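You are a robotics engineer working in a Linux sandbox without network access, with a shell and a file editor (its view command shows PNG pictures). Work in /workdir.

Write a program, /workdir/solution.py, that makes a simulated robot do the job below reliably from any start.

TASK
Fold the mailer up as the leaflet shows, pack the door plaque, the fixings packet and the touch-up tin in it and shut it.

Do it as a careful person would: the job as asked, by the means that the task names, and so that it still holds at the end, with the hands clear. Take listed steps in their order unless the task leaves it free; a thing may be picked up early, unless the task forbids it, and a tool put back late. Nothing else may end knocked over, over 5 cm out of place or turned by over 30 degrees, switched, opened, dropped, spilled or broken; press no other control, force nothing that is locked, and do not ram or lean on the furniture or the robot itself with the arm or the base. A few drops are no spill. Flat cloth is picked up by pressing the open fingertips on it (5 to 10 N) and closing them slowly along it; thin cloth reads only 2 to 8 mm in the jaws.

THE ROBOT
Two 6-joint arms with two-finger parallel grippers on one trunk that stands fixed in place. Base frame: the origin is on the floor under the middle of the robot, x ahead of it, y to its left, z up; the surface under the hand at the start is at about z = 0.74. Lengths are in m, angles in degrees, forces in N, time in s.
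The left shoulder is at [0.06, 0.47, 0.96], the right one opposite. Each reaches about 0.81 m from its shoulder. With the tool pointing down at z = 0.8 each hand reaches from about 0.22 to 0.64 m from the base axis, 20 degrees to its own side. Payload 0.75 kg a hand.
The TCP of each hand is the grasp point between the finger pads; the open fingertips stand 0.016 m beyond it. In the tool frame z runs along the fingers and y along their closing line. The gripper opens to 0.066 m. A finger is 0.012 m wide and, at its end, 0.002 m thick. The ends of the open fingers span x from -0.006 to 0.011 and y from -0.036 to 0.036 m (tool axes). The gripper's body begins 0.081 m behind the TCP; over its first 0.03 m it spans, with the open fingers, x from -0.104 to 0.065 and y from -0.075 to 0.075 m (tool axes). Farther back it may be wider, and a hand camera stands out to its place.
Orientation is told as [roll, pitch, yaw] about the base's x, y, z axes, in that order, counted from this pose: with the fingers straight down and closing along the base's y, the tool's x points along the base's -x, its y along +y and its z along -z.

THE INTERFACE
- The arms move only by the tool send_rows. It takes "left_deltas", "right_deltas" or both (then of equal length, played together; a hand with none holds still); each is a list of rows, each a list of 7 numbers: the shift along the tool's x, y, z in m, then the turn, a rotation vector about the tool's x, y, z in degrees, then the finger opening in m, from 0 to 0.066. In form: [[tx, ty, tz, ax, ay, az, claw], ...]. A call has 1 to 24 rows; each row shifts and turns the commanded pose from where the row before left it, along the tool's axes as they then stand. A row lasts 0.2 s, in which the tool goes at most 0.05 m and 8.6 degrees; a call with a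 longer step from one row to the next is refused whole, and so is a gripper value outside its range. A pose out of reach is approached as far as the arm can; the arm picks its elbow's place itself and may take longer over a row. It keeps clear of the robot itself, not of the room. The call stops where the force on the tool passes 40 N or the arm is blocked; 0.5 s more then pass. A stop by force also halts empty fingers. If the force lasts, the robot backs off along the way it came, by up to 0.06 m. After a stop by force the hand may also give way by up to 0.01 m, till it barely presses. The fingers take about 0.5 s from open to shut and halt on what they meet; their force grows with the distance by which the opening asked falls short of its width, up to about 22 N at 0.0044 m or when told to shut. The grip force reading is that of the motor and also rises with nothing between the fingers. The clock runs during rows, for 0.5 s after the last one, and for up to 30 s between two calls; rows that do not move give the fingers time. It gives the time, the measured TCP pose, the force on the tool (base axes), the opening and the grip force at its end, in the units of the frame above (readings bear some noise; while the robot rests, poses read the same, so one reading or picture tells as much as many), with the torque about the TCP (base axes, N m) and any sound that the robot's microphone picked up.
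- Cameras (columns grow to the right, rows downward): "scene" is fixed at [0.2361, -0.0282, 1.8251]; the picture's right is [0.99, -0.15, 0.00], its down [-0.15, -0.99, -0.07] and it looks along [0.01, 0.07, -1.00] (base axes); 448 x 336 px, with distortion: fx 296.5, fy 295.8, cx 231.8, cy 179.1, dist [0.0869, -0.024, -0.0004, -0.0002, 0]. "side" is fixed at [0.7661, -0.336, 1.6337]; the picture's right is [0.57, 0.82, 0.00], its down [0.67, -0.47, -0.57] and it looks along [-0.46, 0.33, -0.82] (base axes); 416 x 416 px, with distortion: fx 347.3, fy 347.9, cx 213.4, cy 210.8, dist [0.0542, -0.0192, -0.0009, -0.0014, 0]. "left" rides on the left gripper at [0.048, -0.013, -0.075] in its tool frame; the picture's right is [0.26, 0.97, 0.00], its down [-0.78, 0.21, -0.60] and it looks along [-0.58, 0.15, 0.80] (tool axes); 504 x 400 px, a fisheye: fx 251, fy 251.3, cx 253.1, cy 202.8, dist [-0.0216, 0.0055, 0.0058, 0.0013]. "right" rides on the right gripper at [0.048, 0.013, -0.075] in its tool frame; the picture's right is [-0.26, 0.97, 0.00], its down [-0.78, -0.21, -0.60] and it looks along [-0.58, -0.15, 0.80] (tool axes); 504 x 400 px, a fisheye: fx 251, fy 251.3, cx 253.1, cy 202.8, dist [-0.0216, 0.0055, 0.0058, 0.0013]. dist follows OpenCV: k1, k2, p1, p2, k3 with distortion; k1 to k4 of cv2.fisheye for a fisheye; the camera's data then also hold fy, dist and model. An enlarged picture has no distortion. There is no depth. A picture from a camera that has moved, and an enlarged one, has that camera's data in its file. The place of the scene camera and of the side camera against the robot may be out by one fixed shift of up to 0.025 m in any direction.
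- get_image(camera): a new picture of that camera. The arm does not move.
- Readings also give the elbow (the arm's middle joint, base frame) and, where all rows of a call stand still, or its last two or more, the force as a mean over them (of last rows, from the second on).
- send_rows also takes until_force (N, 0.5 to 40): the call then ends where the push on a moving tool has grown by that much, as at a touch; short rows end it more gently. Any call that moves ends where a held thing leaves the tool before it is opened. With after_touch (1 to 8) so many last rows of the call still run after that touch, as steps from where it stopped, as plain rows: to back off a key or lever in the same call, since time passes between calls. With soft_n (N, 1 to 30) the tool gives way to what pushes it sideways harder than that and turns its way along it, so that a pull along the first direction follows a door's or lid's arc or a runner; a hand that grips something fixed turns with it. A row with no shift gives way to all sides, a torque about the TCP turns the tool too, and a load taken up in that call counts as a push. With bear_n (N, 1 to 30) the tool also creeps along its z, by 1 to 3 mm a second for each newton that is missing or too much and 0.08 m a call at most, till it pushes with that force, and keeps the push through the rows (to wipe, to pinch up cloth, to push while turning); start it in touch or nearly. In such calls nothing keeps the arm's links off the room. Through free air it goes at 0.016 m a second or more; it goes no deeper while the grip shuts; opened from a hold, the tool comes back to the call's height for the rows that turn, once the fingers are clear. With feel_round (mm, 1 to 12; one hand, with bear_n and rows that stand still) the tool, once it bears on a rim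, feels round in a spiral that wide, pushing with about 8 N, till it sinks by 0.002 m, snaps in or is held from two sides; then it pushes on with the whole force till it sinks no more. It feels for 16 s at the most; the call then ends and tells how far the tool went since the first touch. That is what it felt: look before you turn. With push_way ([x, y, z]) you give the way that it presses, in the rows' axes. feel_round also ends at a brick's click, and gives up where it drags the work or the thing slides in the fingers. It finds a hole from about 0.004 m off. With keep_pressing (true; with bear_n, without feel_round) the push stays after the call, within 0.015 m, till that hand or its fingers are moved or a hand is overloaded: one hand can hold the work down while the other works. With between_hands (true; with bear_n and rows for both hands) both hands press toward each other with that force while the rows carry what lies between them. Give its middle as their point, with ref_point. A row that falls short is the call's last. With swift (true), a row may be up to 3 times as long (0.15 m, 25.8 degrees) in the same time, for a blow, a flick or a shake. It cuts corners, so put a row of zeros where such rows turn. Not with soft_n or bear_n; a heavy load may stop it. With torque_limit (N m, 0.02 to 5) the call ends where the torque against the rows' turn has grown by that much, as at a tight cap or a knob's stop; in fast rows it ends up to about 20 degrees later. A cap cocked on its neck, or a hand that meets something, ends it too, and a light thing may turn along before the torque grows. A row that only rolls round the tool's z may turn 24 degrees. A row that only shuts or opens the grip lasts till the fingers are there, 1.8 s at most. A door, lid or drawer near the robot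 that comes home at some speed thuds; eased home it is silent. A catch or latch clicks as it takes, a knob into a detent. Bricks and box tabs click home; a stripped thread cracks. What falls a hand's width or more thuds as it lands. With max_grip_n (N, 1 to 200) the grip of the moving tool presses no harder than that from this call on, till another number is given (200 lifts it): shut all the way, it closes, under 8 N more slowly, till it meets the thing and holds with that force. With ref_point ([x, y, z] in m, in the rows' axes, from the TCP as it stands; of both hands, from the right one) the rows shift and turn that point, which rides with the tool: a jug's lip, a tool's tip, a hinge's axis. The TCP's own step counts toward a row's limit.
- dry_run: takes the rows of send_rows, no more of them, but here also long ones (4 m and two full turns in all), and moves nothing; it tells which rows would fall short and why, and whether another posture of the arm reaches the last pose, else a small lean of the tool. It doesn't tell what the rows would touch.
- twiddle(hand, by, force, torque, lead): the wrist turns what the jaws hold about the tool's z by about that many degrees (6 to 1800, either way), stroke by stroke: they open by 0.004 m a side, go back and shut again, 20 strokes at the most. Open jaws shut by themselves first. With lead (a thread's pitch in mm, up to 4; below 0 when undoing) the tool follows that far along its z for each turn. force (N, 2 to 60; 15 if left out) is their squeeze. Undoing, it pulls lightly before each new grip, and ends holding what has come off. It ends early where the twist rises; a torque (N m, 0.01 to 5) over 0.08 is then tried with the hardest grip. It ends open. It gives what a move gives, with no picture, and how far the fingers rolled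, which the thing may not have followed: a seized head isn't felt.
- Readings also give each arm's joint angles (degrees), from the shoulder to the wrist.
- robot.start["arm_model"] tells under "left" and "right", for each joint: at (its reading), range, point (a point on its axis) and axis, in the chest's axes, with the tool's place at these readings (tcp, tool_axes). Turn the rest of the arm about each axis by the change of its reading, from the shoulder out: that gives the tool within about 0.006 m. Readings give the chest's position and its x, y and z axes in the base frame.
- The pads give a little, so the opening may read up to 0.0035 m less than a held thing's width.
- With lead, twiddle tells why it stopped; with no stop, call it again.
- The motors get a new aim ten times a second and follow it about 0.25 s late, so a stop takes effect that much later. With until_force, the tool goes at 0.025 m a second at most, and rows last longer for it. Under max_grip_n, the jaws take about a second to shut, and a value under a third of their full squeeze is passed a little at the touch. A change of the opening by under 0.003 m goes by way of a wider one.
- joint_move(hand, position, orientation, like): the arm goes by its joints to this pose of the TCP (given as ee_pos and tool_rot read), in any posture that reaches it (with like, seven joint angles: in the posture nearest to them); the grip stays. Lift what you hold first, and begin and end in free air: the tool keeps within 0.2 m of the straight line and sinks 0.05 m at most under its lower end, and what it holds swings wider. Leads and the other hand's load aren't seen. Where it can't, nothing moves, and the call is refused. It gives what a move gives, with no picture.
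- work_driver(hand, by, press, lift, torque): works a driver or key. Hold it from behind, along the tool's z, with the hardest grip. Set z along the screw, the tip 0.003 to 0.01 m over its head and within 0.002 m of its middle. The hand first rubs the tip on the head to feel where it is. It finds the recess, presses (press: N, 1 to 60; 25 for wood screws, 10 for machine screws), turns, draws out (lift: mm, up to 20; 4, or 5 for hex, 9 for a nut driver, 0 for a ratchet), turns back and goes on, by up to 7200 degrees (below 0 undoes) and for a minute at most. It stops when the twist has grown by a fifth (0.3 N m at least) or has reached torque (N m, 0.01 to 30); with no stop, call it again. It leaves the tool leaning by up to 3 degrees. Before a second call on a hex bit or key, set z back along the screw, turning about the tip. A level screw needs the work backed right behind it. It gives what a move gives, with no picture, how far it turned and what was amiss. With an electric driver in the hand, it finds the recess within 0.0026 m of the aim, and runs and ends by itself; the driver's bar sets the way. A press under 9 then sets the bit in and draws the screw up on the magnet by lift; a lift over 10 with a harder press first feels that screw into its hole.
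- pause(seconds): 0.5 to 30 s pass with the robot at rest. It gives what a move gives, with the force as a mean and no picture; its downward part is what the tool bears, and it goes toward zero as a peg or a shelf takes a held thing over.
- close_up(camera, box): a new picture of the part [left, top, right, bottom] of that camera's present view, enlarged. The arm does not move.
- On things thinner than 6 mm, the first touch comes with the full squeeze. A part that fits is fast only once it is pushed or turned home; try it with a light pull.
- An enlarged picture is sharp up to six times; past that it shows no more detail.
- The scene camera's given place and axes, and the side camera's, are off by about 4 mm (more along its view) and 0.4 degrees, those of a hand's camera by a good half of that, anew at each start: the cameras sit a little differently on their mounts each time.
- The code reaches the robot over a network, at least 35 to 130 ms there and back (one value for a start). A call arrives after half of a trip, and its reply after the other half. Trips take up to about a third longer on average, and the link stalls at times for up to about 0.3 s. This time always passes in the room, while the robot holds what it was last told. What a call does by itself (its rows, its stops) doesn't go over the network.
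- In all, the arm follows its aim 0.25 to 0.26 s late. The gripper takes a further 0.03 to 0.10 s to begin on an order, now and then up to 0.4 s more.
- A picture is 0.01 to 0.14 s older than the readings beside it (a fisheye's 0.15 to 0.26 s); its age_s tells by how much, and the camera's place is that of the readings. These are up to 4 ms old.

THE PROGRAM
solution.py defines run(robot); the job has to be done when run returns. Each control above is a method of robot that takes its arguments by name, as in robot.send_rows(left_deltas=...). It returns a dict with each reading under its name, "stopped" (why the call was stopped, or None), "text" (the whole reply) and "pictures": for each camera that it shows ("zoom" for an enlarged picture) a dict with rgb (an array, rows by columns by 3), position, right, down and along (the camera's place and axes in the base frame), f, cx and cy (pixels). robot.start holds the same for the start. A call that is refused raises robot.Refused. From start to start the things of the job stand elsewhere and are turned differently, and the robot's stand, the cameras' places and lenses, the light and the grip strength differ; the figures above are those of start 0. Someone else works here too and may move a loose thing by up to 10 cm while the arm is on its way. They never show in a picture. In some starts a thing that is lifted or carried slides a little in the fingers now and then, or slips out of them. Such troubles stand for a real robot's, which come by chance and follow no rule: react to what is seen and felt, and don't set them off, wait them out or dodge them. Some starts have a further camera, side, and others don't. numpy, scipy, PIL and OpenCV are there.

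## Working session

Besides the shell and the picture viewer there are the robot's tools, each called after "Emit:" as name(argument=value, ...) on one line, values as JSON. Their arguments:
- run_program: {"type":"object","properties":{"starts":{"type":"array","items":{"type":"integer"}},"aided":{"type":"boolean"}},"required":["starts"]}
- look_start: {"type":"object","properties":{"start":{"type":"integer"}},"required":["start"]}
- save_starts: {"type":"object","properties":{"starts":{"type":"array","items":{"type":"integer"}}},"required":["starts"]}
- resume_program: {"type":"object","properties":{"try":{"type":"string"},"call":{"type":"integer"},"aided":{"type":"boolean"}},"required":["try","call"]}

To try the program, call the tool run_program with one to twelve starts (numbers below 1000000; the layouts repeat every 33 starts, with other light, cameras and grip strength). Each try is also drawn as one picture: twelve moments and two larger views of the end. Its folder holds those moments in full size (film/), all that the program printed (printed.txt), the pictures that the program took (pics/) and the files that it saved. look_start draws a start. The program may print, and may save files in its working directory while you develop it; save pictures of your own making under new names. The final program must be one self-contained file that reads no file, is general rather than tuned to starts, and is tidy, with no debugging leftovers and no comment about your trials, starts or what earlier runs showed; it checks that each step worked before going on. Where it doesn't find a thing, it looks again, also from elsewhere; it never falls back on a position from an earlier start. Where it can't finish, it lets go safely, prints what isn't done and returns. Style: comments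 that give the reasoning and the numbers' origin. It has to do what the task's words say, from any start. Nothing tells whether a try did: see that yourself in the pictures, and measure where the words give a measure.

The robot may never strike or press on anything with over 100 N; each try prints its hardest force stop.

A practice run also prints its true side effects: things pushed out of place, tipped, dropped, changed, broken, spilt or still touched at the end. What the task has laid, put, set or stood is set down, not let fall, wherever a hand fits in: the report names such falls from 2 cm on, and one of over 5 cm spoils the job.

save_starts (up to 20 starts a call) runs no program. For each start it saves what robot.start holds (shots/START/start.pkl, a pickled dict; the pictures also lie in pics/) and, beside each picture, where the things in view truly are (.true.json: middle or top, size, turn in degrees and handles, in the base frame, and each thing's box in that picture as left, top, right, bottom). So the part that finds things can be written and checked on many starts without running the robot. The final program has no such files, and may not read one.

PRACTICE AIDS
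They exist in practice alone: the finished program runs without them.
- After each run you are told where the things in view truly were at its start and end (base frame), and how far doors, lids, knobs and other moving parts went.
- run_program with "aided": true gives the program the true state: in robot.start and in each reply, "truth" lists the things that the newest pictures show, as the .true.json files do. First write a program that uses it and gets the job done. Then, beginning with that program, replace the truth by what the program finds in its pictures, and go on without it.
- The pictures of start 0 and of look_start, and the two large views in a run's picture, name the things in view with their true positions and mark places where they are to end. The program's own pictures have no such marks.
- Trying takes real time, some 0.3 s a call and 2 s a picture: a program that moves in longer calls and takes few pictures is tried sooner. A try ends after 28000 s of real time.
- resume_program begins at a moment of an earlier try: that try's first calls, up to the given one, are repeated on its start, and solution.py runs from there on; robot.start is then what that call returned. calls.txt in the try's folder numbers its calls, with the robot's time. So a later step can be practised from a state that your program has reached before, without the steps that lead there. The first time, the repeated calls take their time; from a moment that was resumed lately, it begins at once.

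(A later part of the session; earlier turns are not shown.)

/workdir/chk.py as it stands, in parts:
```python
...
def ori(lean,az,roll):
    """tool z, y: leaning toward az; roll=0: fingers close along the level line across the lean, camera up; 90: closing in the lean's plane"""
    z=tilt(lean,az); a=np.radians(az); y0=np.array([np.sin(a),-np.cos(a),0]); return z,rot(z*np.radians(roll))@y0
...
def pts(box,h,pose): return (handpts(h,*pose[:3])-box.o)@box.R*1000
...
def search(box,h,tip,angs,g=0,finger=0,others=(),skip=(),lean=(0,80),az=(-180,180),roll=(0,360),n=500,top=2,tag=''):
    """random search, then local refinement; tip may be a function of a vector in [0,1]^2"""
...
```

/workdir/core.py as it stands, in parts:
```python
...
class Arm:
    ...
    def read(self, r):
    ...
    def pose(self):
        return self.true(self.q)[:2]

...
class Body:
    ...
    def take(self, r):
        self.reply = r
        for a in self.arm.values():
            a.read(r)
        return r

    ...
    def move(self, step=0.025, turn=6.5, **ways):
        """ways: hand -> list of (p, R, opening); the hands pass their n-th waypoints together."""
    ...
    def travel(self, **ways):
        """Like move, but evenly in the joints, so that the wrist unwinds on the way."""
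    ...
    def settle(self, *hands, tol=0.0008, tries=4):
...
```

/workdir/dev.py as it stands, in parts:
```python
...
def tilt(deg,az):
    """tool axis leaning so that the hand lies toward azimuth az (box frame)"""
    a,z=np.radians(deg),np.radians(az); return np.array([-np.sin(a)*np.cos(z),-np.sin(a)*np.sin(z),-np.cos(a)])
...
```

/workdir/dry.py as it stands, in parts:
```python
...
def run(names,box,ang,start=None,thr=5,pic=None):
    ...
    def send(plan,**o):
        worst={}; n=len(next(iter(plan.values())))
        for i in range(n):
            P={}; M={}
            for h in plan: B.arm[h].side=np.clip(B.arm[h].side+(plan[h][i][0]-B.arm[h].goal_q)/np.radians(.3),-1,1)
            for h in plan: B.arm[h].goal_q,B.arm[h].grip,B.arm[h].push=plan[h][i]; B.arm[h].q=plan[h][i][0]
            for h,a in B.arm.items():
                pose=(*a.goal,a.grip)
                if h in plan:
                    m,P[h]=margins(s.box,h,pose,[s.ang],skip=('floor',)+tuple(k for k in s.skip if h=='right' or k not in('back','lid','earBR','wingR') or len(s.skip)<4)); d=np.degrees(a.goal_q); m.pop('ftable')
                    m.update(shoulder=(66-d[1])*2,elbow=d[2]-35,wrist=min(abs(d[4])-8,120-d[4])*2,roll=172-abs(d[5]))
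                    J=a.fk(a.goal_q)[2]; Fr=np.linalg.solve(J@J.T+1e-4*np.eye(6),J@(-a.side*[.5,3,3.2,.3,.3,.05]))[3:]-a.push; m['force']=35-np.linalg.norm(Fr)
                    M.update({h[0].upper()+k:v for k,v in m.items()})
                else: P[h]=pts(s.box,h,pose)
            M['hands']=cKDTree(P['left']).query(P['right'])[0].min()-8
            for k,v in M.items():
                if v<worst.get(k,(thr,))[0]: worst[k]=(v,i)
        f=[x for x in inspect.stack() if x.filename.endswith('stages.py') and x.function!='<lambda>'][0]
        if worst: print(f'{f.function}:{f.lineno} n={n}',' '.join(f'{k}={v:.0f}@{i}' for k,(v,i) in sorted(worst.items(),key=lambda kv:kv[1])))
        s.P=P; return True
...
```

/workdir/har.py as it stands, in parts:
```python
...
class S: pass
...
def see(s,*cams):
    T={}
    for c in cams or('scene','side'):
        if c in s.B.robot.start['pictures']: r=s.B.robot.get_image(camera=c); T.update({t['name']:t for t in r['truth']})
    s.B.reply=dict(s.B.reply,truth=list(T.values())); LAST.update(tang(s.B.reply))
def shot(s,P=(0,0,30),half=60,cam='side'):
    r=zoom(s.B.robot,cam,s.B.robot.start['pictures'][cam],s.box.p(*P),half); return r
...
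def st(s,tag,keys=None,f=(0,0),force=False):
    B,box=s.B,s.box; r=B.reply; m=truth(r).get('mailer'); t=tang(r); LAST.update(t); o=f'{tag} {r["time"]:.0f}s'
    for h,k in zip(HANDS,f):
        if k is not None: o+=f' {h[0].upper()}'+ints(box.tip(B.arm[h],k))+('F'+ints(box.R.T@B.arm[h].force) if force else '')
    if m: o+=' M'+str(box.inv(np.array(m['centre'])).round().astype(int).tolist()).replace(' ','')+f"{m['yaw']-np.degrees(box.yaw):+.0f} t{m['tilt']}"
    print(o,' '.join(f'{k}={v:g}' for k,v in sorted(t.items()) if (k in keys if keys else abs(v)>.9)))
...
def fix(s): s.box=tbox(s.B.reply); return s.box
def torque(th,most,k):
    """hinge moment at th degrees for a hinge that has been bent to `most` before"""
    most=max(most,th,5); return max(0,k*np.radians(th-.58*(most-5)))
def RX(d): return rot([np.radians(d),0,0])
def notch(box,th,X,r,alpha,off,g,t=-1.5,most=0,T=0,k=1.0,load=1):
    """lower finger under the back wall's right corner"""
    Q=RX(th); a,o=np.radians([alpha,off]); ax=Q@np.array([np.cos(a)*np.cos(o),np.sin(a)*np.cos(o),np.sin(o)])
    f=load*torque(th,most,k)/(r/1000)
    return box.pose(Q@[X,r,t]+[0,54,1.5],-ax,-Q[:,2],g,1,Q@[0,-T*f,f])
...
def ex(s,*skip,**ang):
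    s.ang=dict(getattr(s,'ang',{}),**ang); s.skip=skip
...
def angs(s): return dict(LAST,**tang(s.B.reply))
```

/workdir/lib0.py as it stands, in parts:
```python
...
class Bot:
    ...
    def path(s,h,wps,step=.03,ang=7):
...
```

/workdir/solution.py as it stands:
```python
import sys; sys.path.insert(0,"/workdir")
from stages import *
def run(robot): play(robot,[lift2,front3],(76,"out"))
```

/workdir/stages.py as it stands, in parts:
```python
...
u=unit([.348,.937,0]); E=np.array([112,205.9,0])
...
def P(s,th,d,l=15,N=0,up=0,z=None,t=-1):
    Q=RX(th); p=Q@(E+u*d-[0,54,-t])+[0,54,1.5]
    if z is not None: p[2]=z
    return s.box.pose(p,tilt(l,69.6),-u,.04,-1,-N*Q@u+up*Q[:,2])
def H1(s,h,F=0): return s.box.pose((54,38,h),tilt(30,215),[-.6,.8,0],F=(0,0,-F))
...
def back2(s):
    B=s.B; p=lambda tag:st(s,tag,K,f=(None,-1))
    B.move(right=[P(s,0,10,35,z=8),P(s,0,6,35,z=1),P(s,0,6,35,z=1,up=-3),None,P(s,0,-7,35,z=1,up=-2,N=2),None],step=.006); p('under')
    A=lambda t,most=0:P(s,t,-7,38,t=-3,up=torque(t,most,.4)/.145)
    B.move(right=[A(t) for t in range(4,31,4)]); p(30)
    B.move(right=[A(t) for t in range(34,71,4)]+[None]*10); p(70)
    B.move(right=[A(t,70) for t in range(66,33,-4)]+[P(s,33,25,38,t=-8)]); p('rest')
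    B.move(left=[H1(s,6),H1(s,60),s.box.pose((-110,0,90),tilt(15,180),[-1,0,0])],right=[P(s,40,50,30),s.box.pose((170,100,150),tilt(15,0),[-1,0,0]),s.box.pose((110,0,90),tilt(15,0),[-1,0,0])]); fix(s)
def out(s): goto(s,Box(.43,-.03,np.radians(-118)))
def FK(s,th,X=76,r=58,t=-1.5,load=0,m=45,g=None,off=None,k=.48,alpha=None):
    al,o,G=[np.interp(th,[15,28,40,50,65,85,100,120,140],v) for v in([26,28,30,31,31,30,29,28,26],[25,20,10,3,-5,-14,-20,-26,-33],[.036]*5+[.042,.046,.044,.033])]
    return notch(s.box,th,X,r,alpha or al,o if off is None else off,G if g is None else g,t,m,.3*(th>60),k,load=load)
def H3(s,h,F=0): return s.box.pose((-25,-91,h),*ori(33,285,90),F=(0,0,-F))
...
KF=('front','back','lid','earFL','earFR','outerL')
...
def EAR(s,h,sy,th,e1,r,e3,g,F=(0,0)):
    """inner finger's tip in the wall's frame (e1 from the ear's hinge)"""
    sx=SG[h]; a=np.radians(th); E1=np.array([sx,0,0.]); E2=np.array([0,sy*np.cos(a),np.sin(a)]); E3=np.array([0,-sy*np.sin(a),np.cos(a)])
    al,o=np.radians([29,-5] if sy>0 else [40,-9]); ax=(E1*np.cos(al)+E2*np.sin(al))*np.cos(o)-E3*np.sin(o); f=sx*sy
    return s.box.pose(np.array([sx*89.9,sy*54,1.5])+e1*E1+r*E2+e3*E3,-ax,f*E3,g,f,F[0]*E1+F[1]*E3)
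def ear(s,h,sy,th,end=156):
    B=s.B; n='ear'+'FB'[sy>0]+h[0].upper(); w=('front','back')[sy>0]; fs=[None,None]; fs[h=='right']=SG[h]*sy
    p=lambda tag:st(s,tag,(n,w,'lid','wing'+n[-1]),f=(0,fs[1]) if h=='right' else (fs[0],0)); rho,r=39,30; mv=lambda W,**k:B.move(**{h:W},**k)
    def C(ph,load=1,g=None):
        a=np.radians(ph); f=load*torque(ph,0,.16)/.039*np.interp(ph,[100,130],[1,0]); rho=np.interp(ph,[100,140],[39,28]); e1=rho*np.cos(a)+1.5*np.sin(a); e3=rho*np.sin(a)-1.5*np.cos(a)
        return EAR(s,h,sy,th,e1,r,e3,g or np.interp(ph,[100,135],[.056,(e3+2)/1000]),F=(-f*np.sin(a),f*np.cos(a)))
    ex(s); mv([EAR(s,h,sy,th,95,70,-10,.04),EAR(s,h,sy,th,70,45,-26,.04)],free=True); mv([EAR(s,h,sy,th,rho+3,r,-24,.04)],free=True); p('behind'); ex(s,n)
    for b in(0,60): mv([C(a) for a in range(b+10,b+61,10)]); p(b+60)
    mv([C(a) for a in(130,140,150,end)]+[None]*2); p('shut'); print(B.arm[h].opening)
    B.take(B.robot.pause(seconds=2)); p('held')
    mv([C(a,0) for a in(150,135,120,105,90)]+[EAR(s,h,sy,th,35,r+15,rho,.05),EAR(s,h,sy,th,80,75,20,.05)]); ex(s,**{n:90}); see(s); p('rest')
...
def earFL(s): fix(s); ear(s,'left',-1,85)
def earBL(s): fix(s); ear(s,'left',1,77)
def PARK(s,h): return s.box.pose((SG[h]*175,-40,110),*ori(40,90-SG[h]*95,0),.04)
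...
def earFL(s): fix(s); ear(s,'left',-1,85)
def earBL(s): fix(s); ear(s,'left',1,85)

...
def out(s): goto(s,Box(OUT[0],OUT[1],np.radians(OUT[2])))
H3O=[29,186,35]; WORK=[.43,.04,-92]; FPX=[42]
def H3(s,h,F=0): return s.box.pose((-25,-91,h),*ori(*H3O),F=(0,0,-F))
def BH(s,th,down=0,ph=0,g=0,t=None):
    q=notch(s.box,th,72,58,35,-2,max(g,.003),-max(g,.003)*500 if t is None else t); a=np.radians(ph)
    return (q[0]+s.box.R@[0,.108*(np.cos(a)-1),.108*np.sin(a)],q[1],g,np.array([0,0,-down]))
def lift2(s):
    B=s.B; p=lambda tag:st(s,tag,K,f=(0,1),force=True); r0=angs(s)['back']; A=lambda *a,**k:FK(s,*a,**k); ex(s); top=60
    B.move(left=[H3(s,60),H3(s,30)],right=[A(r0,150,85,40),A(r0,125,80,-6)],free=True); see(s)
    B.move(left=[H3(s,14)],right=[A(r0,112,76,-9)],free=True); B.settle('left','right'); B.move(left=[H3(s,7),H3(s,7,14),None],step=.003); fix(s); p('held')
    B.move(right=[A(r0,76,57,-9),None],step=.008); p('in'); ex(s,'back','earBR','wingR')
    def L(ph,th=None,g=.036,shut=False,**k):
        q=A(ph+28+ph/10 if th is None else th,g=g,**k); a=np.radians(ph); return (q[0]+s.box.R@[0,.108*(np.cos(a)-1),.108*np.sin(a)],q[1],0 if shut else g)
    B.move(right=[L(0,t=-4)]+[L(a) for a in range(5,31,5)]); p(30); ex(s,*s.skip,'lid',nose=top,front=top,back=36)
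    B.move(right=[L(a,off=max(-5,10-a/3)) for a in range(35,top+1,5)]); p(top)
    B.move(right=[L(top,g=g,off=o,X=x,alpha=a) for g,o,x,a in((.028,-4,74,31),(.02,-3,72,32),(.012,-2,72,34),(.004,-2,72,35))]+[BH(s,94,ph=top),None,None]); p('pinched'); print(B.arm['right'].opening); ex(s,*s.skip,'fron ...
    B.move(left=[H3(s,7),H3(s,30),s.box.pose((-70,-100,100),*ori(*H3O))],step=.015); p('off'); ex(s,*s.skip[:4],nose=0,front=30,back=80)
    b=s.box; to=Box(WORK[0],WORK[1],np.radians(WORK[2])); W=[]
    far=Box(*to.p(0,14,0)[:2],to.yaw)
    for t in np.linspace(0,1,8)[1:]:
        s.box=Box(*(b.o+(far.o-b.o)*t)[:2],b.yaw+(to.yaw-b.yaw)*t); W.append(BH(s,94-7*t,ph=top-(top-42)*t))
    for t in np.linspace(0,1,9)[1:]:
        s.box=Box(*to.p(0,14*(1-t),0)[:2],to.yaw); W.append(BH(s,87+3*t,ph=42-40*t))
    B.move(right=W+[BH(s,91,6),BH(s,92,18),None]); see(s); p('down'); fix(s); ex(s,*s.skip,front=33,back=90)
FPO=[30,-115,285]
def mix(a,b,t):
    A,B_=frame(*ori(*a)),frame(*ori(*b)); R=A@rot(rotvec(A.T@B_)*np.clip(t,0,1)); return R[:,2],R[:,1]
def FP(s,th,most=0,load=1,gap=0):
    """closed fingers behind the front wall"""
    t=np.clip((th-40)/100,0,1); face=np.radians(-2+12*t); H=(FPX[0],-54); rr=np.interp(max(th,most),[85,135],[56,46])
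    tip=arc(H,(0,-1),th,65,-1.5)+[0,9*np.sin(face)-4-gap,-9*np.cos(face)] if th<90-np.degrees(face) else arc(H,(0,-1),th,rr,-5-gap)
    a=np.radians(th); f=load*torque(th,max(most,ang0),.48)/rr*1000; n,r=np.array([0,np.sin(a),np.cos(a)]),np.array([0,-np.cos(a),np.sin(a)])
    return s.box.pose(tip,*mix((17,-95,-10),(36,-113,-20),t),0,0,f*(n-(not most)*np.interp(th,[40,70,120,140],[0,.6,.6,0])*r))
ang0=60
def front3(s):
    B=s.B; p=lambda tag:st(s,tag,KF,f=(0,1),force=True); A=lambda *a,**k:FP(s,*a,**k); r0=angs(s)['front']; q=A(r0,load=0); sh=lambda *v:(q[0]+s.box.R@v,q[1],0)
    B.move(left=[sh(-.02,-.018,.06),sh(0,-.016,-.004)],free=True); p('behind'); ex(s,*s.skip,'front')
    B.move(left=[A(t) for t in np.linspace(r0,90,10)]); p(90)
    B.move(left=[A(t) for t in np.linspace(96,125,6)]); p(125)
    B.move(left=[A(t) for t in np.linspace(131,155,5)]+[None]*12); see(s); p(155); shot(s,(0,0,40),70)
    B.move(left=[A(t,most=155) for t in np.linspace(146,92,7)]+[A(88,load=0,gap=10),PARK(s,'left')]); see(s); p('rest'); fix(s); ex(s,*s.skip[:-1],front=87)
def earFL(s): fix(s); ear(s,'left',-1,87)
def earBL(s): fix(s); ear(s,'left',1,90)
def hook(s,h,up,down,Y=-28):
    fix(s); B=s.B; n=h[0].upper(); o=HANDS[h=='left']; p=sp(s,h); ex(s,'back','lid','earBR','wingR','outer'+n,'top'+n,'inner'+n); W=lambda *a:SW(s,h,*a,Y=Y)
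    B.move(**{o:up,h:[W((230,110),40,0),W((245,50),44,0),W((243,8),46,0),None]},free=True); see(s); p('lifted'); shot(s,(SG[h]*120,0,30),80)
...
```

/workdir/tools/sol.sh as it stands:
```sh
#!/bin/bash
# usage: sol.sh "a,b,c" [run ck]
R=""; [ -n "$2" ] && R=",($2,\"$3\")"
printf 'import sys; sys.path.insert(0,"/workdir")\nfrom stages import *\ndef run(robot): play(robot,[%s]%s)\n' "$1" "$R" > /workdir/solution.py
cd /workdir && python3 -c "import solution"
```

```bash
cd /workdir; sed -i 's/\[.5,3,3.2,.3,.3,.05\]/[.5,3.4,3.7,.3,.3,.05]/' dry.py; python3 - <<'E'
import re
src=open('stages.py').read()
src=src.replace("""    B.move(left=[H1(s,6),H1(s,60),s.box.pose((-110,0,90),tilt(15,180),[-1,0,0])],right=[P(s,40,50,30),s.box.pose((170,100,150),tilt(15,0),[-1,0,0]),s.box.pose((110,0,90),tilt(15,0),[-1,0,0])]); fix(s)""","    B.move(right=[P(s,36,50,34)]); see(s); fix(s)")
src=re.sub(r'(?ms)^def BH\(.*?(?=^\S)','''def BH(s,th,down=0,ph=0,g=0,t=None,up=0):
    q=notch(s.box,th,74,46,25,-2,max(g,.003),-1.5 if t is None else t); a=np.radians(ph)
    return (q[0]+s.box.R@[0,.108*(np.cos(a)-1),.108*np.sin(a)+up/1000],q[1],g,np.array([0,0,-down]))
def fork(s):
    B=s.B; p=lambda tag:st(s,tag,K,f=(0,1),force=True); r0=angs(s)['back']; A=lambda *a,**k:FK(s,*a,**k); ex(s,back=r0,lid=9)
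    B.move(right=[A(r0,165,95,30),A(r0,125,80,-6),A(r0,112,76,-9)],free=True); B.settle('right')
    B.move(right=[A(r0,76,57,-9),None],step=.008); p('in'); ex(s,'back','earBR','wingR','lid',back=62)
    B.move(right=[A(t,76-2*u,57-11*u*u,t=-1.5,load=1,alpha=27-2*u,off=np.interp(t,[21,28,40,50,62],[23,20,10,3,-2])) for u in np.linspace(.1,1,10) for t in [r0+(62-r0)*u]]); p('raised')
    f=BH(s,62)[1][:,1]*-torque(62,0,.48)/.046
    B.move(right=[(*BH(s,62,g=g)[:3],f) for g in(.03,.024,.018,.012,.006,0)]+[None,None,BH(s,58)]); see(s); p('pinched'); print(B.arm['right'].opening); fix(s)
def shift(s,to,th=52):
    b=s.box; W=[]; n=int(max(np.linalg.norm(to.o-b.o)/.012,abs(to.yaw-b.yaw)/.05))+1
    for t in np.arange(n+1)/n: s.box=Box(*(b.o+(to.o-b.o)*t)[:2],b.yaw+(to.yaw-b.yaw)*t); W.append(BH(s,th,up=3))
    return W+[BH(s,th+3,3)]
def carry2(s):
    B=s.B; p=lambda tag:st(s,tag,K,f=(0,1),force=True); ex(s,*s.skip,back=55)
    B.move(left=[H1(s,6),H1(s,50),s.box.pose((-30,0,90),*ori(*H3O))]); p('off')
    B.move(right=shift(s,Box(WORK[0],WORK[1],np.radians(WORK[2])))+[None]); see(s); p('carried'); fix(s)
''',src)
src=re.sub(r'(?ms)^def lift2\(.*?(?=^\S)','''def lift2(s):
    B=s.B; p=lambda tag:st(s,tag,K,f=(0,1),force=True); top=60
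    B.move(left=[H3(s,60),H3(s,30),H3(s,14)],free=True); B.move(left=[H3(s,7),H3(s,7,14),None],step=.003); p('held'); ex(s,*s.skip,nose=top,front=top,back=36)
    def L(ph):
        q=BH(s,np.interp(ph,[0,25,top],[55,64,top+36]),ph=ph); a=np.radians(ph); return (*q[:3],s.box.R@[0,-np.sin(a),np.cos(a)]*torque(ph,0,.48)/.13)
    B.move(right=[L(a) for a in range(4,top+1,4)]+[None]*8); see(s); p(top); ex(s,*s.skip,'front','floor')
    B.move(left=[H3(s,7),H3(s,30),s.box.pose((-70,-100,100),*ori(*H3O))],right=[BH(s,top+30,ph=top-6)],step=.015); p('off'); ex(s,*s.skip[:4],nose=0,front=30,back=62)
    B.move(right=[BH(s,np.interp(a,[0,25,top],[62,66,top+36]),ph=a) for a in range(top-10,-1,-5)]+[BH(s,64,5),BH(s,66,14),None]); see(s); p('down'); fix(s); ex(s,*s.skip,front=32,back=65)
''',src)
src=re.sub(r'(?ms)^def FP\(.*?(?=^\S)','''def FP(s,th,most=0,load=1,gap=0):
    """closed fingers behind the front wall"""
    t=np.interp(max(th,most-25),[40,110,155],[0,.4,1]); face=np.radians(-2+20*t); H=(FPX[0],-54); rr=54
    tip=arc(H,(0,-1),th,65,-1.5)+[0,11*np.sin(face)-4-gap,-11*np.cos(face)] if th<90-np.degrees(face) else arc(H,(0,-1),th,rr,-5-gap)
    a=np.radians(th); f=load*torque(th,max(most,ang0),.48)/rr*1000; n,r=np.array([0,np.sin(a),np.cos(a)]),np.array([0,-np.cos(a),np.sin(a)])
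    return s.box.pose(tip,*mix((17,-95,-10),(43,-114,-20),t),0,0,f*(n-(not most)*np.interp(th,[40,70,110,130],[0,.4,.4,0])*r))
def HF(s,h,F=0): return s.box.pose((25,0,h),*ori(22,195,20),F=(0,0,-F))
def raise2(s):
    B=s.B; p=lambda tag:st(s,tag,K,f=(0,1),force=True)
    B.move(left=[HF(s,90),HF(s,40),HF(s,14)],free=True); B.move(left=[HF(s,7),HF(s,7,16),None],step=.003); p('held'); ex(s,*s.skip,back=92)
    def R(t,d): q=BH(s,t,d); return (*q[:3],q[3]-q[1][:,1]*torque(t,0,.48)/.046*.6)
    B.move(right=[R(t,8) for t in np.linspace(68,92,6)]+[BH(s,92,14)]+[None]*5); p('raised')
    B.move(left=[HF(s,7),HF(s,90),PARK(s,'left')]); see(s); p('off'); fix(s)
''',src)
src=src.replace("+[A(88,load=0,gap=10),PARK(s,'left')]); see(s)","+[A(88,155,load=0,gap=10),(A(88,155,load=0,gap=10)[0]+[0,0,.05],A(88,155)[1],0)]); see(s)")
src=src.replace("WORK=[.43,.04,-92]; FPX=[42]","WORK=[.425,.035,-92]; FPX=[25]")
open('stages.py','w').write(src)
E
cat > /tmp/d8.py <<'E'
import sys; sys.path.insert(0,'/workdir')
from dry import *
for w in eval(sys.argv[2]):
    print('--',w); stages.WORK[:]=w[:3]
    try: run(sys.argv[1],Box(.30,-.025,np.radians(-110)),dict(back=21,lid=9),lambda s:dict(left=stages.H1(s,6),right=stages.P(s,36,50,34)))
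    except Trouble as e: print(e)
E
python3 /tmp/d8.py fork,carry2,lift2,front3,raise2,earFL,earBL,hookL "[(.425,.035,-92)]" | grep -v '^0\|^ear'
```

```text
-- (0.425, 0.035, -92)
the right hand cannot reach [ 0.39 -0.23  0.84] [  22.   16.  125.   68.   35. -178.]
```

```bash
cd /workdir; python3 - <<'E'
src=open('stages.py').read()
src=src.replace("    B.move(right=[A(r0,165,95,30),A(r0,125,80,-6)","    B.travel(right=[s.box.pose((190,140,130),tilt(20,30),[-1,0,0],.036),A(r0,165,95,30)]); B.move(right=[A(r0,125,80,-6)")
open('stages.py','w').write(src)
E
python3 /tmp/d8.py fork,carry2,lift2,front3,raise2,earFL,earBL,hookL "[(.425,.035,-92)]" | grep -v '^0\|^ear'
```

```text
-- (0.425, 0.035, -92)
fork:172 n=18 Rforce=1@0
fork:172 n=4 RwingR=5@3
fork:173 n=7 RwingR=0@1 RearBR=0@4 Rtable=1@5
fork:174 n=10 Rtable=-17@9 RinnerR=0@7
fork:176 n=10 Rtable=-26@9 RinnerR=0@0
carry2:183 n=13 Lforce=2@3
carry2:184 n=15 Rtable=-27@13 Rforce=-12@12 Rshoulder=-5@12 RinnerR=0@11
lift2:190 n=24 Rtable=-23@0 Rforce=-8@0 Rshoulder=-0@0 RinnerR=0@13
lift2:191 n=13 RinnerR=0@0
lift2:192 n=17 Rtable=-25@10 Rforce=-5@10 RinnerR=0@10
front3:212 n=22 Lstand=-5@21
front3:213 n=10 Lforce=4@0
raise2:205 n=19 Lforce=-1@14
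raise2:207 n=16 Rtable=-23@0 Rforce=-4@2 RinnerR=0@0
raise2:208 n=19 Llid=0@0 Ltuck=0@7 Lforce=2@10
hook:221 n=21 Rtable=-14@14 RinnerR=0@0 Rforce=0@7
hook:223 n=10 Rtable=-15@3 RinnerR=0@2 Rforce=3@2
```

```bash
cd /workdir; sed -i 's/notch(s.box,th,74,46,25,-2/notch(s.box,th,75,56,35,-2/; s/A(t,76-2\*u,57-11\*u\*u,t=-1.5,load=1,alpha=27-2\*u/A(t,76-u,57-u,t=-1.5,load=1,alpha=27+8*u/; s/torque(62,0,.48)\/.046/torque(62,0,.48)\/.056/; s/torque(t,0,.48)\/.046\*.6/torque(t,0,.48)\/.056*.6/; s/def shift(s,to,th=52)/def shift(s,to,th=58)/; s/\[0,25,top\],\[55,64,top+36\]/[0,25,top],[61,66,top+36]/; s/ori(22,195,20)/ori(28,235,20)/; s/pose((25,0,h)/pose((15,5,h)/' stages.py;  python3 /tmp/d8.py fork,carry2,lift2,front3,raise2,earFL,earBL,hookL "[(.425,.035,-92),(.425,.01,-92),(.425,.02,-102)]" | grep -v '^0\|^ear\|^fork:17[23]'
```

```text
-- (0.425, 0.035, -92)
fork:176 n=10 Rtable=3@9
carry2:183 n=13 Lforce=2@3
carry2:184 n=15 Rforce=-19@12 Rshoulder=-1@12 Rtable=5@13
lift2:190 n=24 Rforce=-13@0 Rshoulder=5@0
lift2:192 n=17 Rforce=-13@10 Rshoulder=5@10
front3:212 n=22 Lstand=-5@21
front3:213 n=10 Lforce=4@0
raise2:205 n=13 Lfront=0@12 Lforce=3@8
raise2:205 n=10 Lfront=0@0
raise2:207 n=16 Rforce=-8@2
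raise2:208 n=19 Lfront=0@0 Llid=0@0 Ltuck=0@6
hook:221 n=21 Rforce=-2@17
hook:223 n=10 Rforce=1@2
-- (0.425, 0.01, -92)
fork:176 n=10 Rtable=3@9
carry2:183 n=13 Lforce=2@3
carry2:184 n=14 Rforce=-13@11 Rshoulder=4@11 Rtable=5@12
lift2:190 n=24 Rforce=-8@0
lift2:192 n=17 Rforce=-8@10
front3:212 n=22 Lstand=-5@21 Lforce=3@18
front3:213 n=10 Lforce=1@0
raise2:205 n=13 Lfront=0@12 Lforce=0@8
raise2:205 n=10 Lfront=0@0
raise2:207 n=16 Rforce=-5@2
raise2:208 n=19 Lfront=0@0 Llid=0@0 Ltuck=0@6 Lforce=3@6
hook:221 n=21 Rforce=0@17
hook:223 n=10 Rforce=3@2
-- (0.425, 0.02, -102)
fork:176 n=10 Rtable=3@9
carry2:183 n=13 Lforce=2@3
carry2:184 n=15 Rforce=0@12 Rtable=5@13
lift2:190 n=24 Rforce=2@1
lift2:192 n=17 Rforce=3@10
front3:212 n=22 Lstand=-8@21
front3:213 n=10 Lforce=3@9 Lstand=4@0
front3:214 n=6 Lforce=0@2
raise2:205 n=13 Lfront=0@12 Lforce=2@8
raise2:205 n=10 Lfront=0@0
raise2:207 n=16 Rforce=3@2
raise2:208 n=19 Lfront=0@0 Llid=0@0 Ltuck=0@6 Lforce=4@6
hook:221 n=21 Rforce=4@7 Lforce=5@0
```

```bash
cd /workdir; python3 - <<'E'
import re
src=open('stages.py').read()
src=re.sub(r'(?ms)^def FP\(.*?(?=^\S)','''FPO=[1,8,5,24,22]
def FP(s,th,most=0,load=1,gap=0):
    """the front finger's inner face behind the front wall"""
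    t=np.interp(max(th,most-25),[40,110,155],[0,.35,1]); l,mu=np.array(FPO[1:3])*(1-t)+np.array(FPO[3:])*t; face=np.radians(l+6); H=(FPX[0],-54); rr=54
    tip=arc(H,(0,-1),th,65,-1.5)+[0,11*np.sin(face)-gap,-11*np.cos(face)] if th<90-np.degrees(face) else arc(H,(0,-1),th,rr,-2-gap)
    a=np.radians(th); f=load*torque(th,max(most,ang0),.48)/rr*1000; n,r=np.array([0,np.sin(a),np.cos(a)]),np.array([0,-np.cos(a),np.sin(a)]); Q=RX(l)@rot([0,-np.radians(mu),0])
    return s.box.pose(tip,-Q[:,2],-FPO[0]*Q[:,1],np.interp(max(th,most),[45,120],[.066,.03]),FPO[0],f*(n-(not most)*np.interp(th,[40,70,110,130],[0,.4,.4,0])*r))
''',src)
src=src.replace("sh=lambda *v:(q[0]+s.box.R@v,q[1],0)","sh=lambda *v:(q[0]+s.box.R@v,*q[1:3])").replace("sh(-.02,-.018,.06),sh(0,-.016,-.004)]","sh(0,-.01,.06),sh(0,-.01,0)]").replace("A(88,155)[1],0)","*A(88,155)[1:3])")
open('stages.py','w').write(src)
src=open('/tmp/d8.py').read().replace("stages.WORK[:]=w[:3]","stages.WORK[:]=w[:3]; stages.FPO[:]=w[3:] or stages.FPO"); open('/tmp/d8.py','w').write(src)
E
python3 /tmp/d8.py fork,carry2,lift2,front3 "[(.385,.02,-95,1,8,5,24,22),(.385,.02,-95,-1,8,5,24,22),(.385,.02,-95,1,6,10,10,35),(.385,.02,-95,-1,6,10,10,35)]" | grep -v '^0\|^ear\|^fork'
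```

```text
-- (0.385, 0.02, -95, 1, 8, 5, 24, 22)
carry2:183 n=13 Lforce=2@3
carry2:184 n=12 Rforce=0@9 Rtable=5@10
lift2:190 n=24 Rforce=2@1
lift2:192 n=17 Rforce=2@10
the left hand cannot reach [0.29 0.04 0.85] [  59.   31.   87.    7.   55. -176.]
-- (0.385, 0.02, -95, -1, 8, 5, 24, 22)
carry2:183 n=13 Lforce=2@3
carry2:184 n=12 Rforce=0@9 Rtable=5@10
lift2:190 n=24 Rforce=2@1
lift2:192 n=17 Rforce=2@10
front3:213 n=9 Lforce=2@5 Lstand=3@8
front3:214 n=10 Lforce=2@0
-- (0.385, 0.02, -95, 1, 6, 10, 10, 35)
carry2:183 n=13 Lforce=2@3
carry2:184 n=12 Rforce=0@9 Rtable=5@10
lift2:190 n=24 Rforce=2@1
lift2:192 n=17 Rforce=2@10
the left hand cannot reach [0.29 0.04 0.85] [  57.   28.   93.   13.   49. -176.]
-- (0.385, 0.02, -95, -1, 6, 10, 10, 35)
carry2:183 n=13 Lforce=2@3
carry2:184 n=12 Rforce=0@9 Rtable=5@10
lift2:190 n=24 Rforce=2@1
lift2:192 n=17 Rforce=2@10
front3:213 n=9 Lforce=3@5
front3:214 n=10 Lforce=4@0
front3:215 n=6 Lforce=-1@2
```

```bash
cd /workdir; sed -i 's/^FPO=.*/FPO=[-1,8,5,24,22]/; s/WORK=\[.425,.035,-92\]/WORK=[.385,.015,-96]/; s/HF(s,h,F=0): return s.box.pose((15,5,h),\*ori(28,235,20)/HF(s,h,F=0): return s.box.pose((15,-5,h),*ori(*HFO)/' stages.py; echo "HFO=[20,200,20]" >> stages.py; grep -h "^==" runs/04[0-3]*/printed.txt | tr '\n' ';'; ls runs/04[0-3]*/ck*; cat > /tmp/t.py <<'E'
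import sys; sys.path.insert(0,'/workdir')
from dry import *
b=Box(.385,.015,np.radians(-96)); s=har.S(); s.box=b
O=[pts(b,'right',stages.BH(s,t)) for t in(65,92)]
for roll in((-40,70),(70,150)):
    search(b,'left',lambda u:(40*u[0]-20,-30+30*u[1],4),[dict(front=87,back=93,lid=9)],others=O,skip=('floor',),lean=(0,40),az=(120,300),roll=roll,n=250,top=2)
E
python3 /tmp/t.py
```

```text
== back1 call 30;== place call 6;== hold1 call 15;== back1 call 18;== back2 call 24;== out call 34;== back3 call 51;== back3 call 57;== back2 call 24;== out call 29;runs/040_start27/ck_back1.pkl
runs/041_start27/ck_back1.pkl
runs/041_start27/ck_back2.pkl
runs/041_start27/ck_back3.pkl
runs/041_start27/ck_hold1.pkl
runs/041_start27/ck_out.pkl
runs/041_start27/ck_place.pkl
runs/042_start27/ck_back3.pkl
runs/043_start27/ck_back2.pkl
runs/043_start27/ck_out.pkl
 left [-18, -15, 4] ori(40, 242, 28): front=0 force=12 wrist=15 table=16 [61, 39, 105, -93, 18, 87]
 left [-2, -27, 4] ori(39, 241, 32): front=0 force=11 wrist=15 stand=16 [63, 40, 103, -84, 18, 75]
 left [4, -3, 4] ori(21, 224, 135): lid=6 force=6 front=7 earFL=12 [56, 44, 86, -3, 30, -129]
 left [-3, -4, 4] ori(19, 228, 141): lid=6 force=6 front=6 earFL=14 [56, 43, 86, -5, 32, -129]
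```

```bash
cd /workdir; python3 - <<'E'
import re
src=open('stages.py').read()
src=re.sub(r'(?ms)^def raise2\(.*?(?=^\S)','',src)
src=re.sub(r'(?ms)^def HF\(.*?(?=^\S)','',src)
src=re.sub(r'(?ms)^def front3\(.*?(?=^\S)','''def front3(s):
    B=s.B; p=lambda tag:st(s,tag,KF,f=(-1,1),force=True); A=lambda *a,**k:FP(s,*a,**k); r0=angs(s)['front']; sh=lambda q,*v:(q[0]+s.box.R@v,*q[1:3]); q=A(r0)
    B.move(left=[sh(q,0,-.01,.06),sh(q,0,-.01,0)],free=True); p('behind'); ex(s,*s.skip,'front')
    B.move(left=[A(t) for t in np.linspace(r0,90,10)]); p(90)
    B.move(left=[A(t) for t in np.linspace(96,125,6)]); p(125)
    B.move(left=[A(t) for t in np.linspace(131,153,5)]+[None]*2); p(153); B.take(B.robot.pause(seconds=6)); see(s); p('held'); shot(s,(0,0,40),70)
    B.move(left=[A(t,most=153) for t in(146,138,130)]); ex(s,*s.skip,back=92)
    def R(t,d): q=BH(s,t,d); return (*q[:3],q[3]-q[1][:,1]*torque(t,0,.48)/.056*.6)
    B.move(right=[R(t,10) for t in np.linspace(68,92,6)]+[BH(s,92,14)]+[None]*5); p('raised')
    q=A(88,153,load=0,gap=8); B.move(left=[A(t,most=153) for t in np.linspace(122,92,5)]+[q,sh(q,-.02,0,.05)]); see(s); p('rest'); fix(s); ex(s,*s.skip[:-1],front=87)
''',src)
open('stages.py','w').write(src)
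E
python3 /tmp/d8.py fork,carry2,lift2,front3,earFL,earBL,hookL,rollL,palmL "[(.385,.015,-96)]" | grep -v '^0\|^fork'; tools/sol.sh back2,fork,carry2,lift2,front3 41 back1
```

```text
-- (0.385, 0.015, -96)
carry2:183 n=13 Lforce=2@3
carry2:184 n=11 Rforce=1@8 Rtable=5@9
lift2:190 n=24 Rforce=3@1
lift2:192 n=17 Rforce=3@10
front3:206 n=9 Lforce=2@5 Lstand=2@8
front3:207 n=10 Lforce=2@0
front3:212 n=14 Rforce=4@1
front3:213 n=9 Llid=1@0 Ltuck=3@0
ear:67 n=6 LwingL=2@5
ear:68 n=6 Lfront=0@1 LwingL=1@0
ear:70 n=10 Lfront=0@0 LwingL=0@1
ear:67 n=6 LwingL=1@5
ear:68 n=6 LwingL=0@3 Lback=4@3
ear:70 n=10 LwingL=0@1 Lback=4@0
hook:218 n=21 Rforce=4@7
roll:229 n=8 Llid=0@6 Ltuck=0@6 LwingL=1@6
roll:230 n=11 Llid=0@0 Ltuck=0@0 LwingL=0@6 Lforce=1@3 Lfront=3@3
palm:235 n=11 Ltuck=0@0 Llid=0@1 Lfront=0@8 LwingL=1@0
palm:237 n=4 LwingL=0@1 Lfront=1@0
palm:237 n=5 LwingL=0@2 Lfront=1@0 Lforce=1@2
palm:237 n=4 Lforce=-2@1 LwingL=0@0 Lfront=1@0
palm:237 n=4 Lforce=-5@1 LwingL=0@0 Lfront=1@0
palm:237 n=3 Lforce=-8@0 LwingL=0@0 Lfront=1@0
palm:237 n=3 Lforce=-11@0 LwingL=0@0 Lfront=1@0
```

Emit:
resume_program(try="041_start27", call=18, aided=true)

```text
start 27: the program ran to its end; ended at 110 s after 43 calls; force stops 0; side effects: mailer back is still touched; mailer lid is still touched; picture: runs/078_start27/film.png
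truly, at the start (base frame, m): mailer middle [0.324, -0.002, 0.741], turned -87.0 degrees; door plaque middle [0.3, 0.336, 0.748], turned 127.0 degrees; mailer inside top [0.328, -0.002, 0.743], turned -87.0 degrees; fixings packet middle [0.381, -0.291, 0.748], turned 132.0 degrees; touch-up tin middle [0.486, -0.314, 0.748], turned -162.0 degrees; mailer left back ear middle [0.403, 0.116, 0.741], turned to 0.0 degrees (shut 90.0, open 0.0); mailer left lid wing middle [0.49, 0.112, 0.741], turned to 0.0 degrees (shut 90.0, open 0.0); mailer left outer wall middle [0.317, 0.124, 0.741], turned to -0.0 degrees (shut 90.0, open 0.0); mailer left wall top middle [0.316, 0.16, 0.741], turned to 0.0 degrees (shut 90.0, open 0.0); mailer back wall middle [0.41, 0.002, 0.741], turned to -0.0 degrees (shut 90.0, open 0.0); mailer left inner wall middle [0.314, 0.195, 0.741], turned to 0.0 degrees (shut 90.0, open 0.0); mailer lid middle [0.495, 0.006, 0.741], turned to -0.0 degrees (shut 90.0, open 0.0); mailer left front ear middle [0.233, 0.107, 0.741], turned to -0.0 degrees (shut 90.0, open 0.0); mailer tuck flap middle [0.576, 0.011, 0.741], turned to -0.0 degrees (shut 90.0, open 0.0); mailer front wall middle [0.238, -0.006, 0.741], turned to 0.0 degrees (shut 90.0, open 0.0); mailer right back ear middle [0.414, -0.111, 0.741], turned to 0.0 degrees (shut 90.0, open 0.0)
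truly, at the end (base frame, m): mailer middle [0.368, 0.007, 0.742], turned -98.0 degrees; door plaque middle [0.3, 0.336, 0.748], turned 127.0 degrees; mailer inside top [0.372, 0.007, 0.743], turned -98.0 degrees; fixings packet middle [0.39, -0.262, 0.748], turned 126.0 degrees; touch-up tin middle [0.486, -0.314, 0.748], turned -162.0 degrees; mailer right back ear middle [0.405, -0.113, 0.773], turned to 1.3 degrees (shut 90.0, open 0.0); mailer right lid wing middle [0.403, -0.105, 0.859], turned to -1.2 degrees (shut 90.0, open 0.0); mailer right outer wall middle [0.349, -0.117, 0.742], turned to 0.6 degrees (shut 90.0, open 0.0); mailer front wall middle [0.314, 0.015, 0.774], turned to 90.0 degrees (shut 90.0, open 0.0); mailer back wall middle [0.422, -0.001, 0.774], turned to 88.0 degrees (shut 90.0, open 0.0); mailer lid middle [0.418, 0.0, 0.859], turned to 7.9 degrees (shut 90.0, open 0.0); mailer right wall top middle [0.344, -0.153, 0.742], turned to 0.1 degrees (shut 90.0, open 0.0); mailer right front ear middle [0.289, -0.094, 0.773], turned to -22.5 degrees (shut 90.0, open 0.0); mailer tuck flap middle [0.41, 0.001, 0.939], turned to -0.0 degrees (shut 90.0, open 0.0); mailer right inner wall middle [0.339, -0.188, 0.743], turned to -0.1 degrees (shut 90.0, open 0.0); mailer left front ear middle [0.321, 0.127, 0.773], turned to -22.5 degrees (shut 90.0, open 0.0)
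truly, parts that move: mailer left back ear turns from 90 (shut) to 0 (open) degrees: 0 at the start, 0 to 0.1 on the way, 0.1 at the end; mailer left lid wing turns from 90 (shut) to 0 (open) degrees: 0 at the start, 0 to 0.1 on the way, 0 at the end; mailer left outer wall turns from 90 (shut) to 0 (open) degrees: -0 at the start, -0 to 1.2 on the way, 0.3 at the end; mailer left wall top turns from 90 (shut) to 0 (open) degrees: 0 at the start, 0 to 0.7 on the way, 0.6 at the end; mailer back wall turns from 90 (shut) to 0 (open) degrees: -0 at the start, -0 to 88.1 on the way, 88 at the end; mailer left inner wall turns from 90 (shut) to 0 (open) degrees: 0 at the start, 0 to 0 on the way, -0 at the end; mailer lid turns from 90 (shut) to 0 (open) degrees: -0 at the start, -0 to 28.8 on the way, 7.9 at the end; mailer left front ear turns from 90 (shut) to 0 (open) degrees: -0 at the start, -50.3 to 0.1 on the way, -22.5 at the end
under 35s R[108,201,2] M[-1,-2,1]+0 t0 back=0 earBR=0.1 front=0.2 lid=6.7 wingR=-1.3
30 37s R[110,182,64] M[-1,-2,1]+0 t0 back=13.5 earBR=0.1 front=0.2 lid=20.8 wingR=9.7
70 41s R[110,106,135] M[-1,-2,1]+0 t0 back=54.3 earBR=0.1 front=0.2 lid=22.3 wingR=11.2
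rest 44s R[120,204,90] M[-1,-2,1]+0 t0 back=23.1 earBR=0.1 front=0.2 lid=10.5 wingR=1.4
== back2 call 25
in 58s L[56,38,6]F[4,2,24] R[73,121,22]F[13,-3,19] M[0,0,1]+0 t0 back=25.3 earBR=0.1 front=0.2 lid=10.5 wingR=3.4
raised 60s L[56,38,6]F[3,1,24] R[74,81,52]F[-6,12,-10] M[0,0,1]+0 t0 back=61.9 earBR=1.4 front=0.2 lid=9.9 wingR=1.3
pinched 63s L[56,38,6]F[4,2,24] R[72,86,48]F[2,-7,6] M[0,0,1]+0 t0 back=55.6 earBR=1.4 front=0.2 lid=6.8 wingR=-1.4
0.002
== fork call 35
off 67s L[-31,0,91]F[8,14,-6] R[73,87,48]F[4,-6,6] M[1,0,2]+0 t0 back=54.5 earBR=1.4 front=0.3 lid=7.3 wingR=-1.4
carried 70s L[18,-69,91]F[12,9,-5] R[74,81,48]F[-7,13,-4] M[4,-7,1]+1 t0 back=55.9 earBR=1.4 front=1.1 lid=8.5 wingR=-1.4
== carry2 call 39
held 74s L[-27,-92,5]F[3,4,20] R[72,86,48]F[-5,10,-5] M[0,-1,1]+0 t0 back=56.4 earBR=1.4 front=0 lid=8.5 wingR=-1.4
60 80s L[-27,-93,5]F[4,2,19] R[74,-7,152]F[-11,11,-8] M[1,-28,49]+0 t60 back=35.1 earBR=1.4 front=59.9 lid=7.3 wingR=-1.4
off 83s L[-72,-99,100]F[11,9,-7] R[75,12,142]F[6,-8,3] M[3,-30,46]+0 t45 back=42.3 earBR=1.3 front=39.6 lid=7.3 wingR=-1.4
down 87s L[-73,-100,101]F[8,7,-8] R[78,83,40]F[-5,11,18] M[3,-11,2]-2 t0 back=44 earBR=1.3 front=29.8 lid=17.1 wingR=3.1
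== lift2 call 48
behind 90s L[23,-120,20]F[3,3,6] R[73,97,39]F[-8,15,17] M[0,0,2]-0 t0 back=43.6 earFL=0.1 earFR=0.3 front=29.8 lid=17.3
90 92s L[25,-52,57]F[10,0,4] R[73,98,38]F[-6,13,16] M[-1,0,5]-0 t4 back=47.2 earFL=0.1 earFR=0.3 front=88.3 lid=17.5
125 94s L[19,-24,39]F[18,9,-7] R[73,98,38]F[-6,12,17] M[-1,1,2]-1 t0 back=43.1 earFL=0.1 earFR=0 front=131.3 lid=17.5 outerL=0.2
153 96s L[22,-12,30]F[-6,-12,27] R[77,102,38]F[-3,13,18] M[3,4,1]-1 t0 back=42.5 earFL=-18.2 earFR=-18.2 front=146.4 lid=18 outerL=0.3
held 103s L[22,-9,25]F[-1,-7,16] R[77,101,38]F[-1,11,18] M[3,4,1]-1 t0 back=42.2 earFL=-50 earFR=-50 front=154.5 lid=18.2 outerL=0.3
raised 108s L[20,-18,43]F[-3,-4,-7] R[77,57,58]F[0,-1,30] M[2,2,2]-2 t0 back=88.1 earFL=-22.5 earFR=-22.5 front=132.7 lid=7.9
rest 110s L[5,-68,106]F[15,9,-5] R[77,57,58]F[-1,-1,32] M[3,2,2]-1 t0 back=88 earFL=-22.5 earFR=-22.5 front=90 lid=7.9
== front3 call 61
```

```bash
cd /workdir; python3 - <<'E'
import re
src=open('stages.py').read()
src=src.replace("+[BH(s,64,5),BH(s,66,14),None]); see(s); p('down')","+[BH(s,62,4),BH(s,62,8),None]); see(s); p('down')")
src=src.replace("np.linspace(131,153,5)]+[None]*2); p(153); B.take(B.robot.pause(seconds=6))","np.linspace(131,151,5)]+[None]*2); p(151); B.take(B.robot.pause(seconds=2))")
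src=src.replace("WORK=[.385,.015,-96]","WORK=[.395,.01,-97]")
src=src.replace("ex(s); mv([EAR(s,h,sy,th,95,70,-10,.04),EAR(s,h,sy,th,70,45,-26,.04)],free=True); mv([EAR(s,h,sy,th,rho+3,r,-24,.04)],free=True); p('behind'); ex(s,n)\n    for b in(0,60): mv([C(a) for a in range(b+10,b+61,10)]); p(b+60)",
"a0=min(angs(s).get(n,0),0); e=rho*np.sin(np.radians(a0))-16; ex(s); mv([EAR(s,h,sy,th,95,70,-10,.04),EAR(s,h,sy,th,70,45,e-2,.04)],free=True); mv([EAR(s,h,sy,th,rho+3,r,e,.04)],free=True); p('behind'); ex(s,n)\n    mv([C(a) for a in np.linspace(a0+10,120,13)]); p(120)")
src=src.replace("def earFL(s): fix(s); ear(s,'left',-1,87)\ndef earBL(s): fix(s); ear(s,'left',1,90)","def earFL(s): fix(s); s.B.travel(left=[s.box.pose((-120,-70,140),*ori(25,190,50),.04),EAR(s,'left',-1,88,95,70,-10,.04)]); ear(s,'left',-1,angs(s)['front'])\ndef earBL(s): fix(s); ear(s,'left',1,angs(s)['back'])")
open('stages.py','w').write(src)
E
python3 /tmp/d8.py fork,carry2,lift2,front3,earFL,earBL "[(.39,.01,-97)]" | grep  '^ear\|cannot'; tools/sol.sh carry2,lift2,front3,earFL,earBL,hookL,rollL,palmL 78 fork
```

```text
ear:66 n=2 LearFL=4@1
ear:67 n=13 LwingL=2@12
ear:68 n=6 Lfront=0@1 LwingL=1@0
ear:70 n=10 Lfront=0@0 LwingL=0@1
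ear:67 n=13 LwingL=0@12
ear:68 n=6 LwingL=0@0 Lback=1@2
ear:70 n=10 LwingL=0@0 Lback=1@0
```

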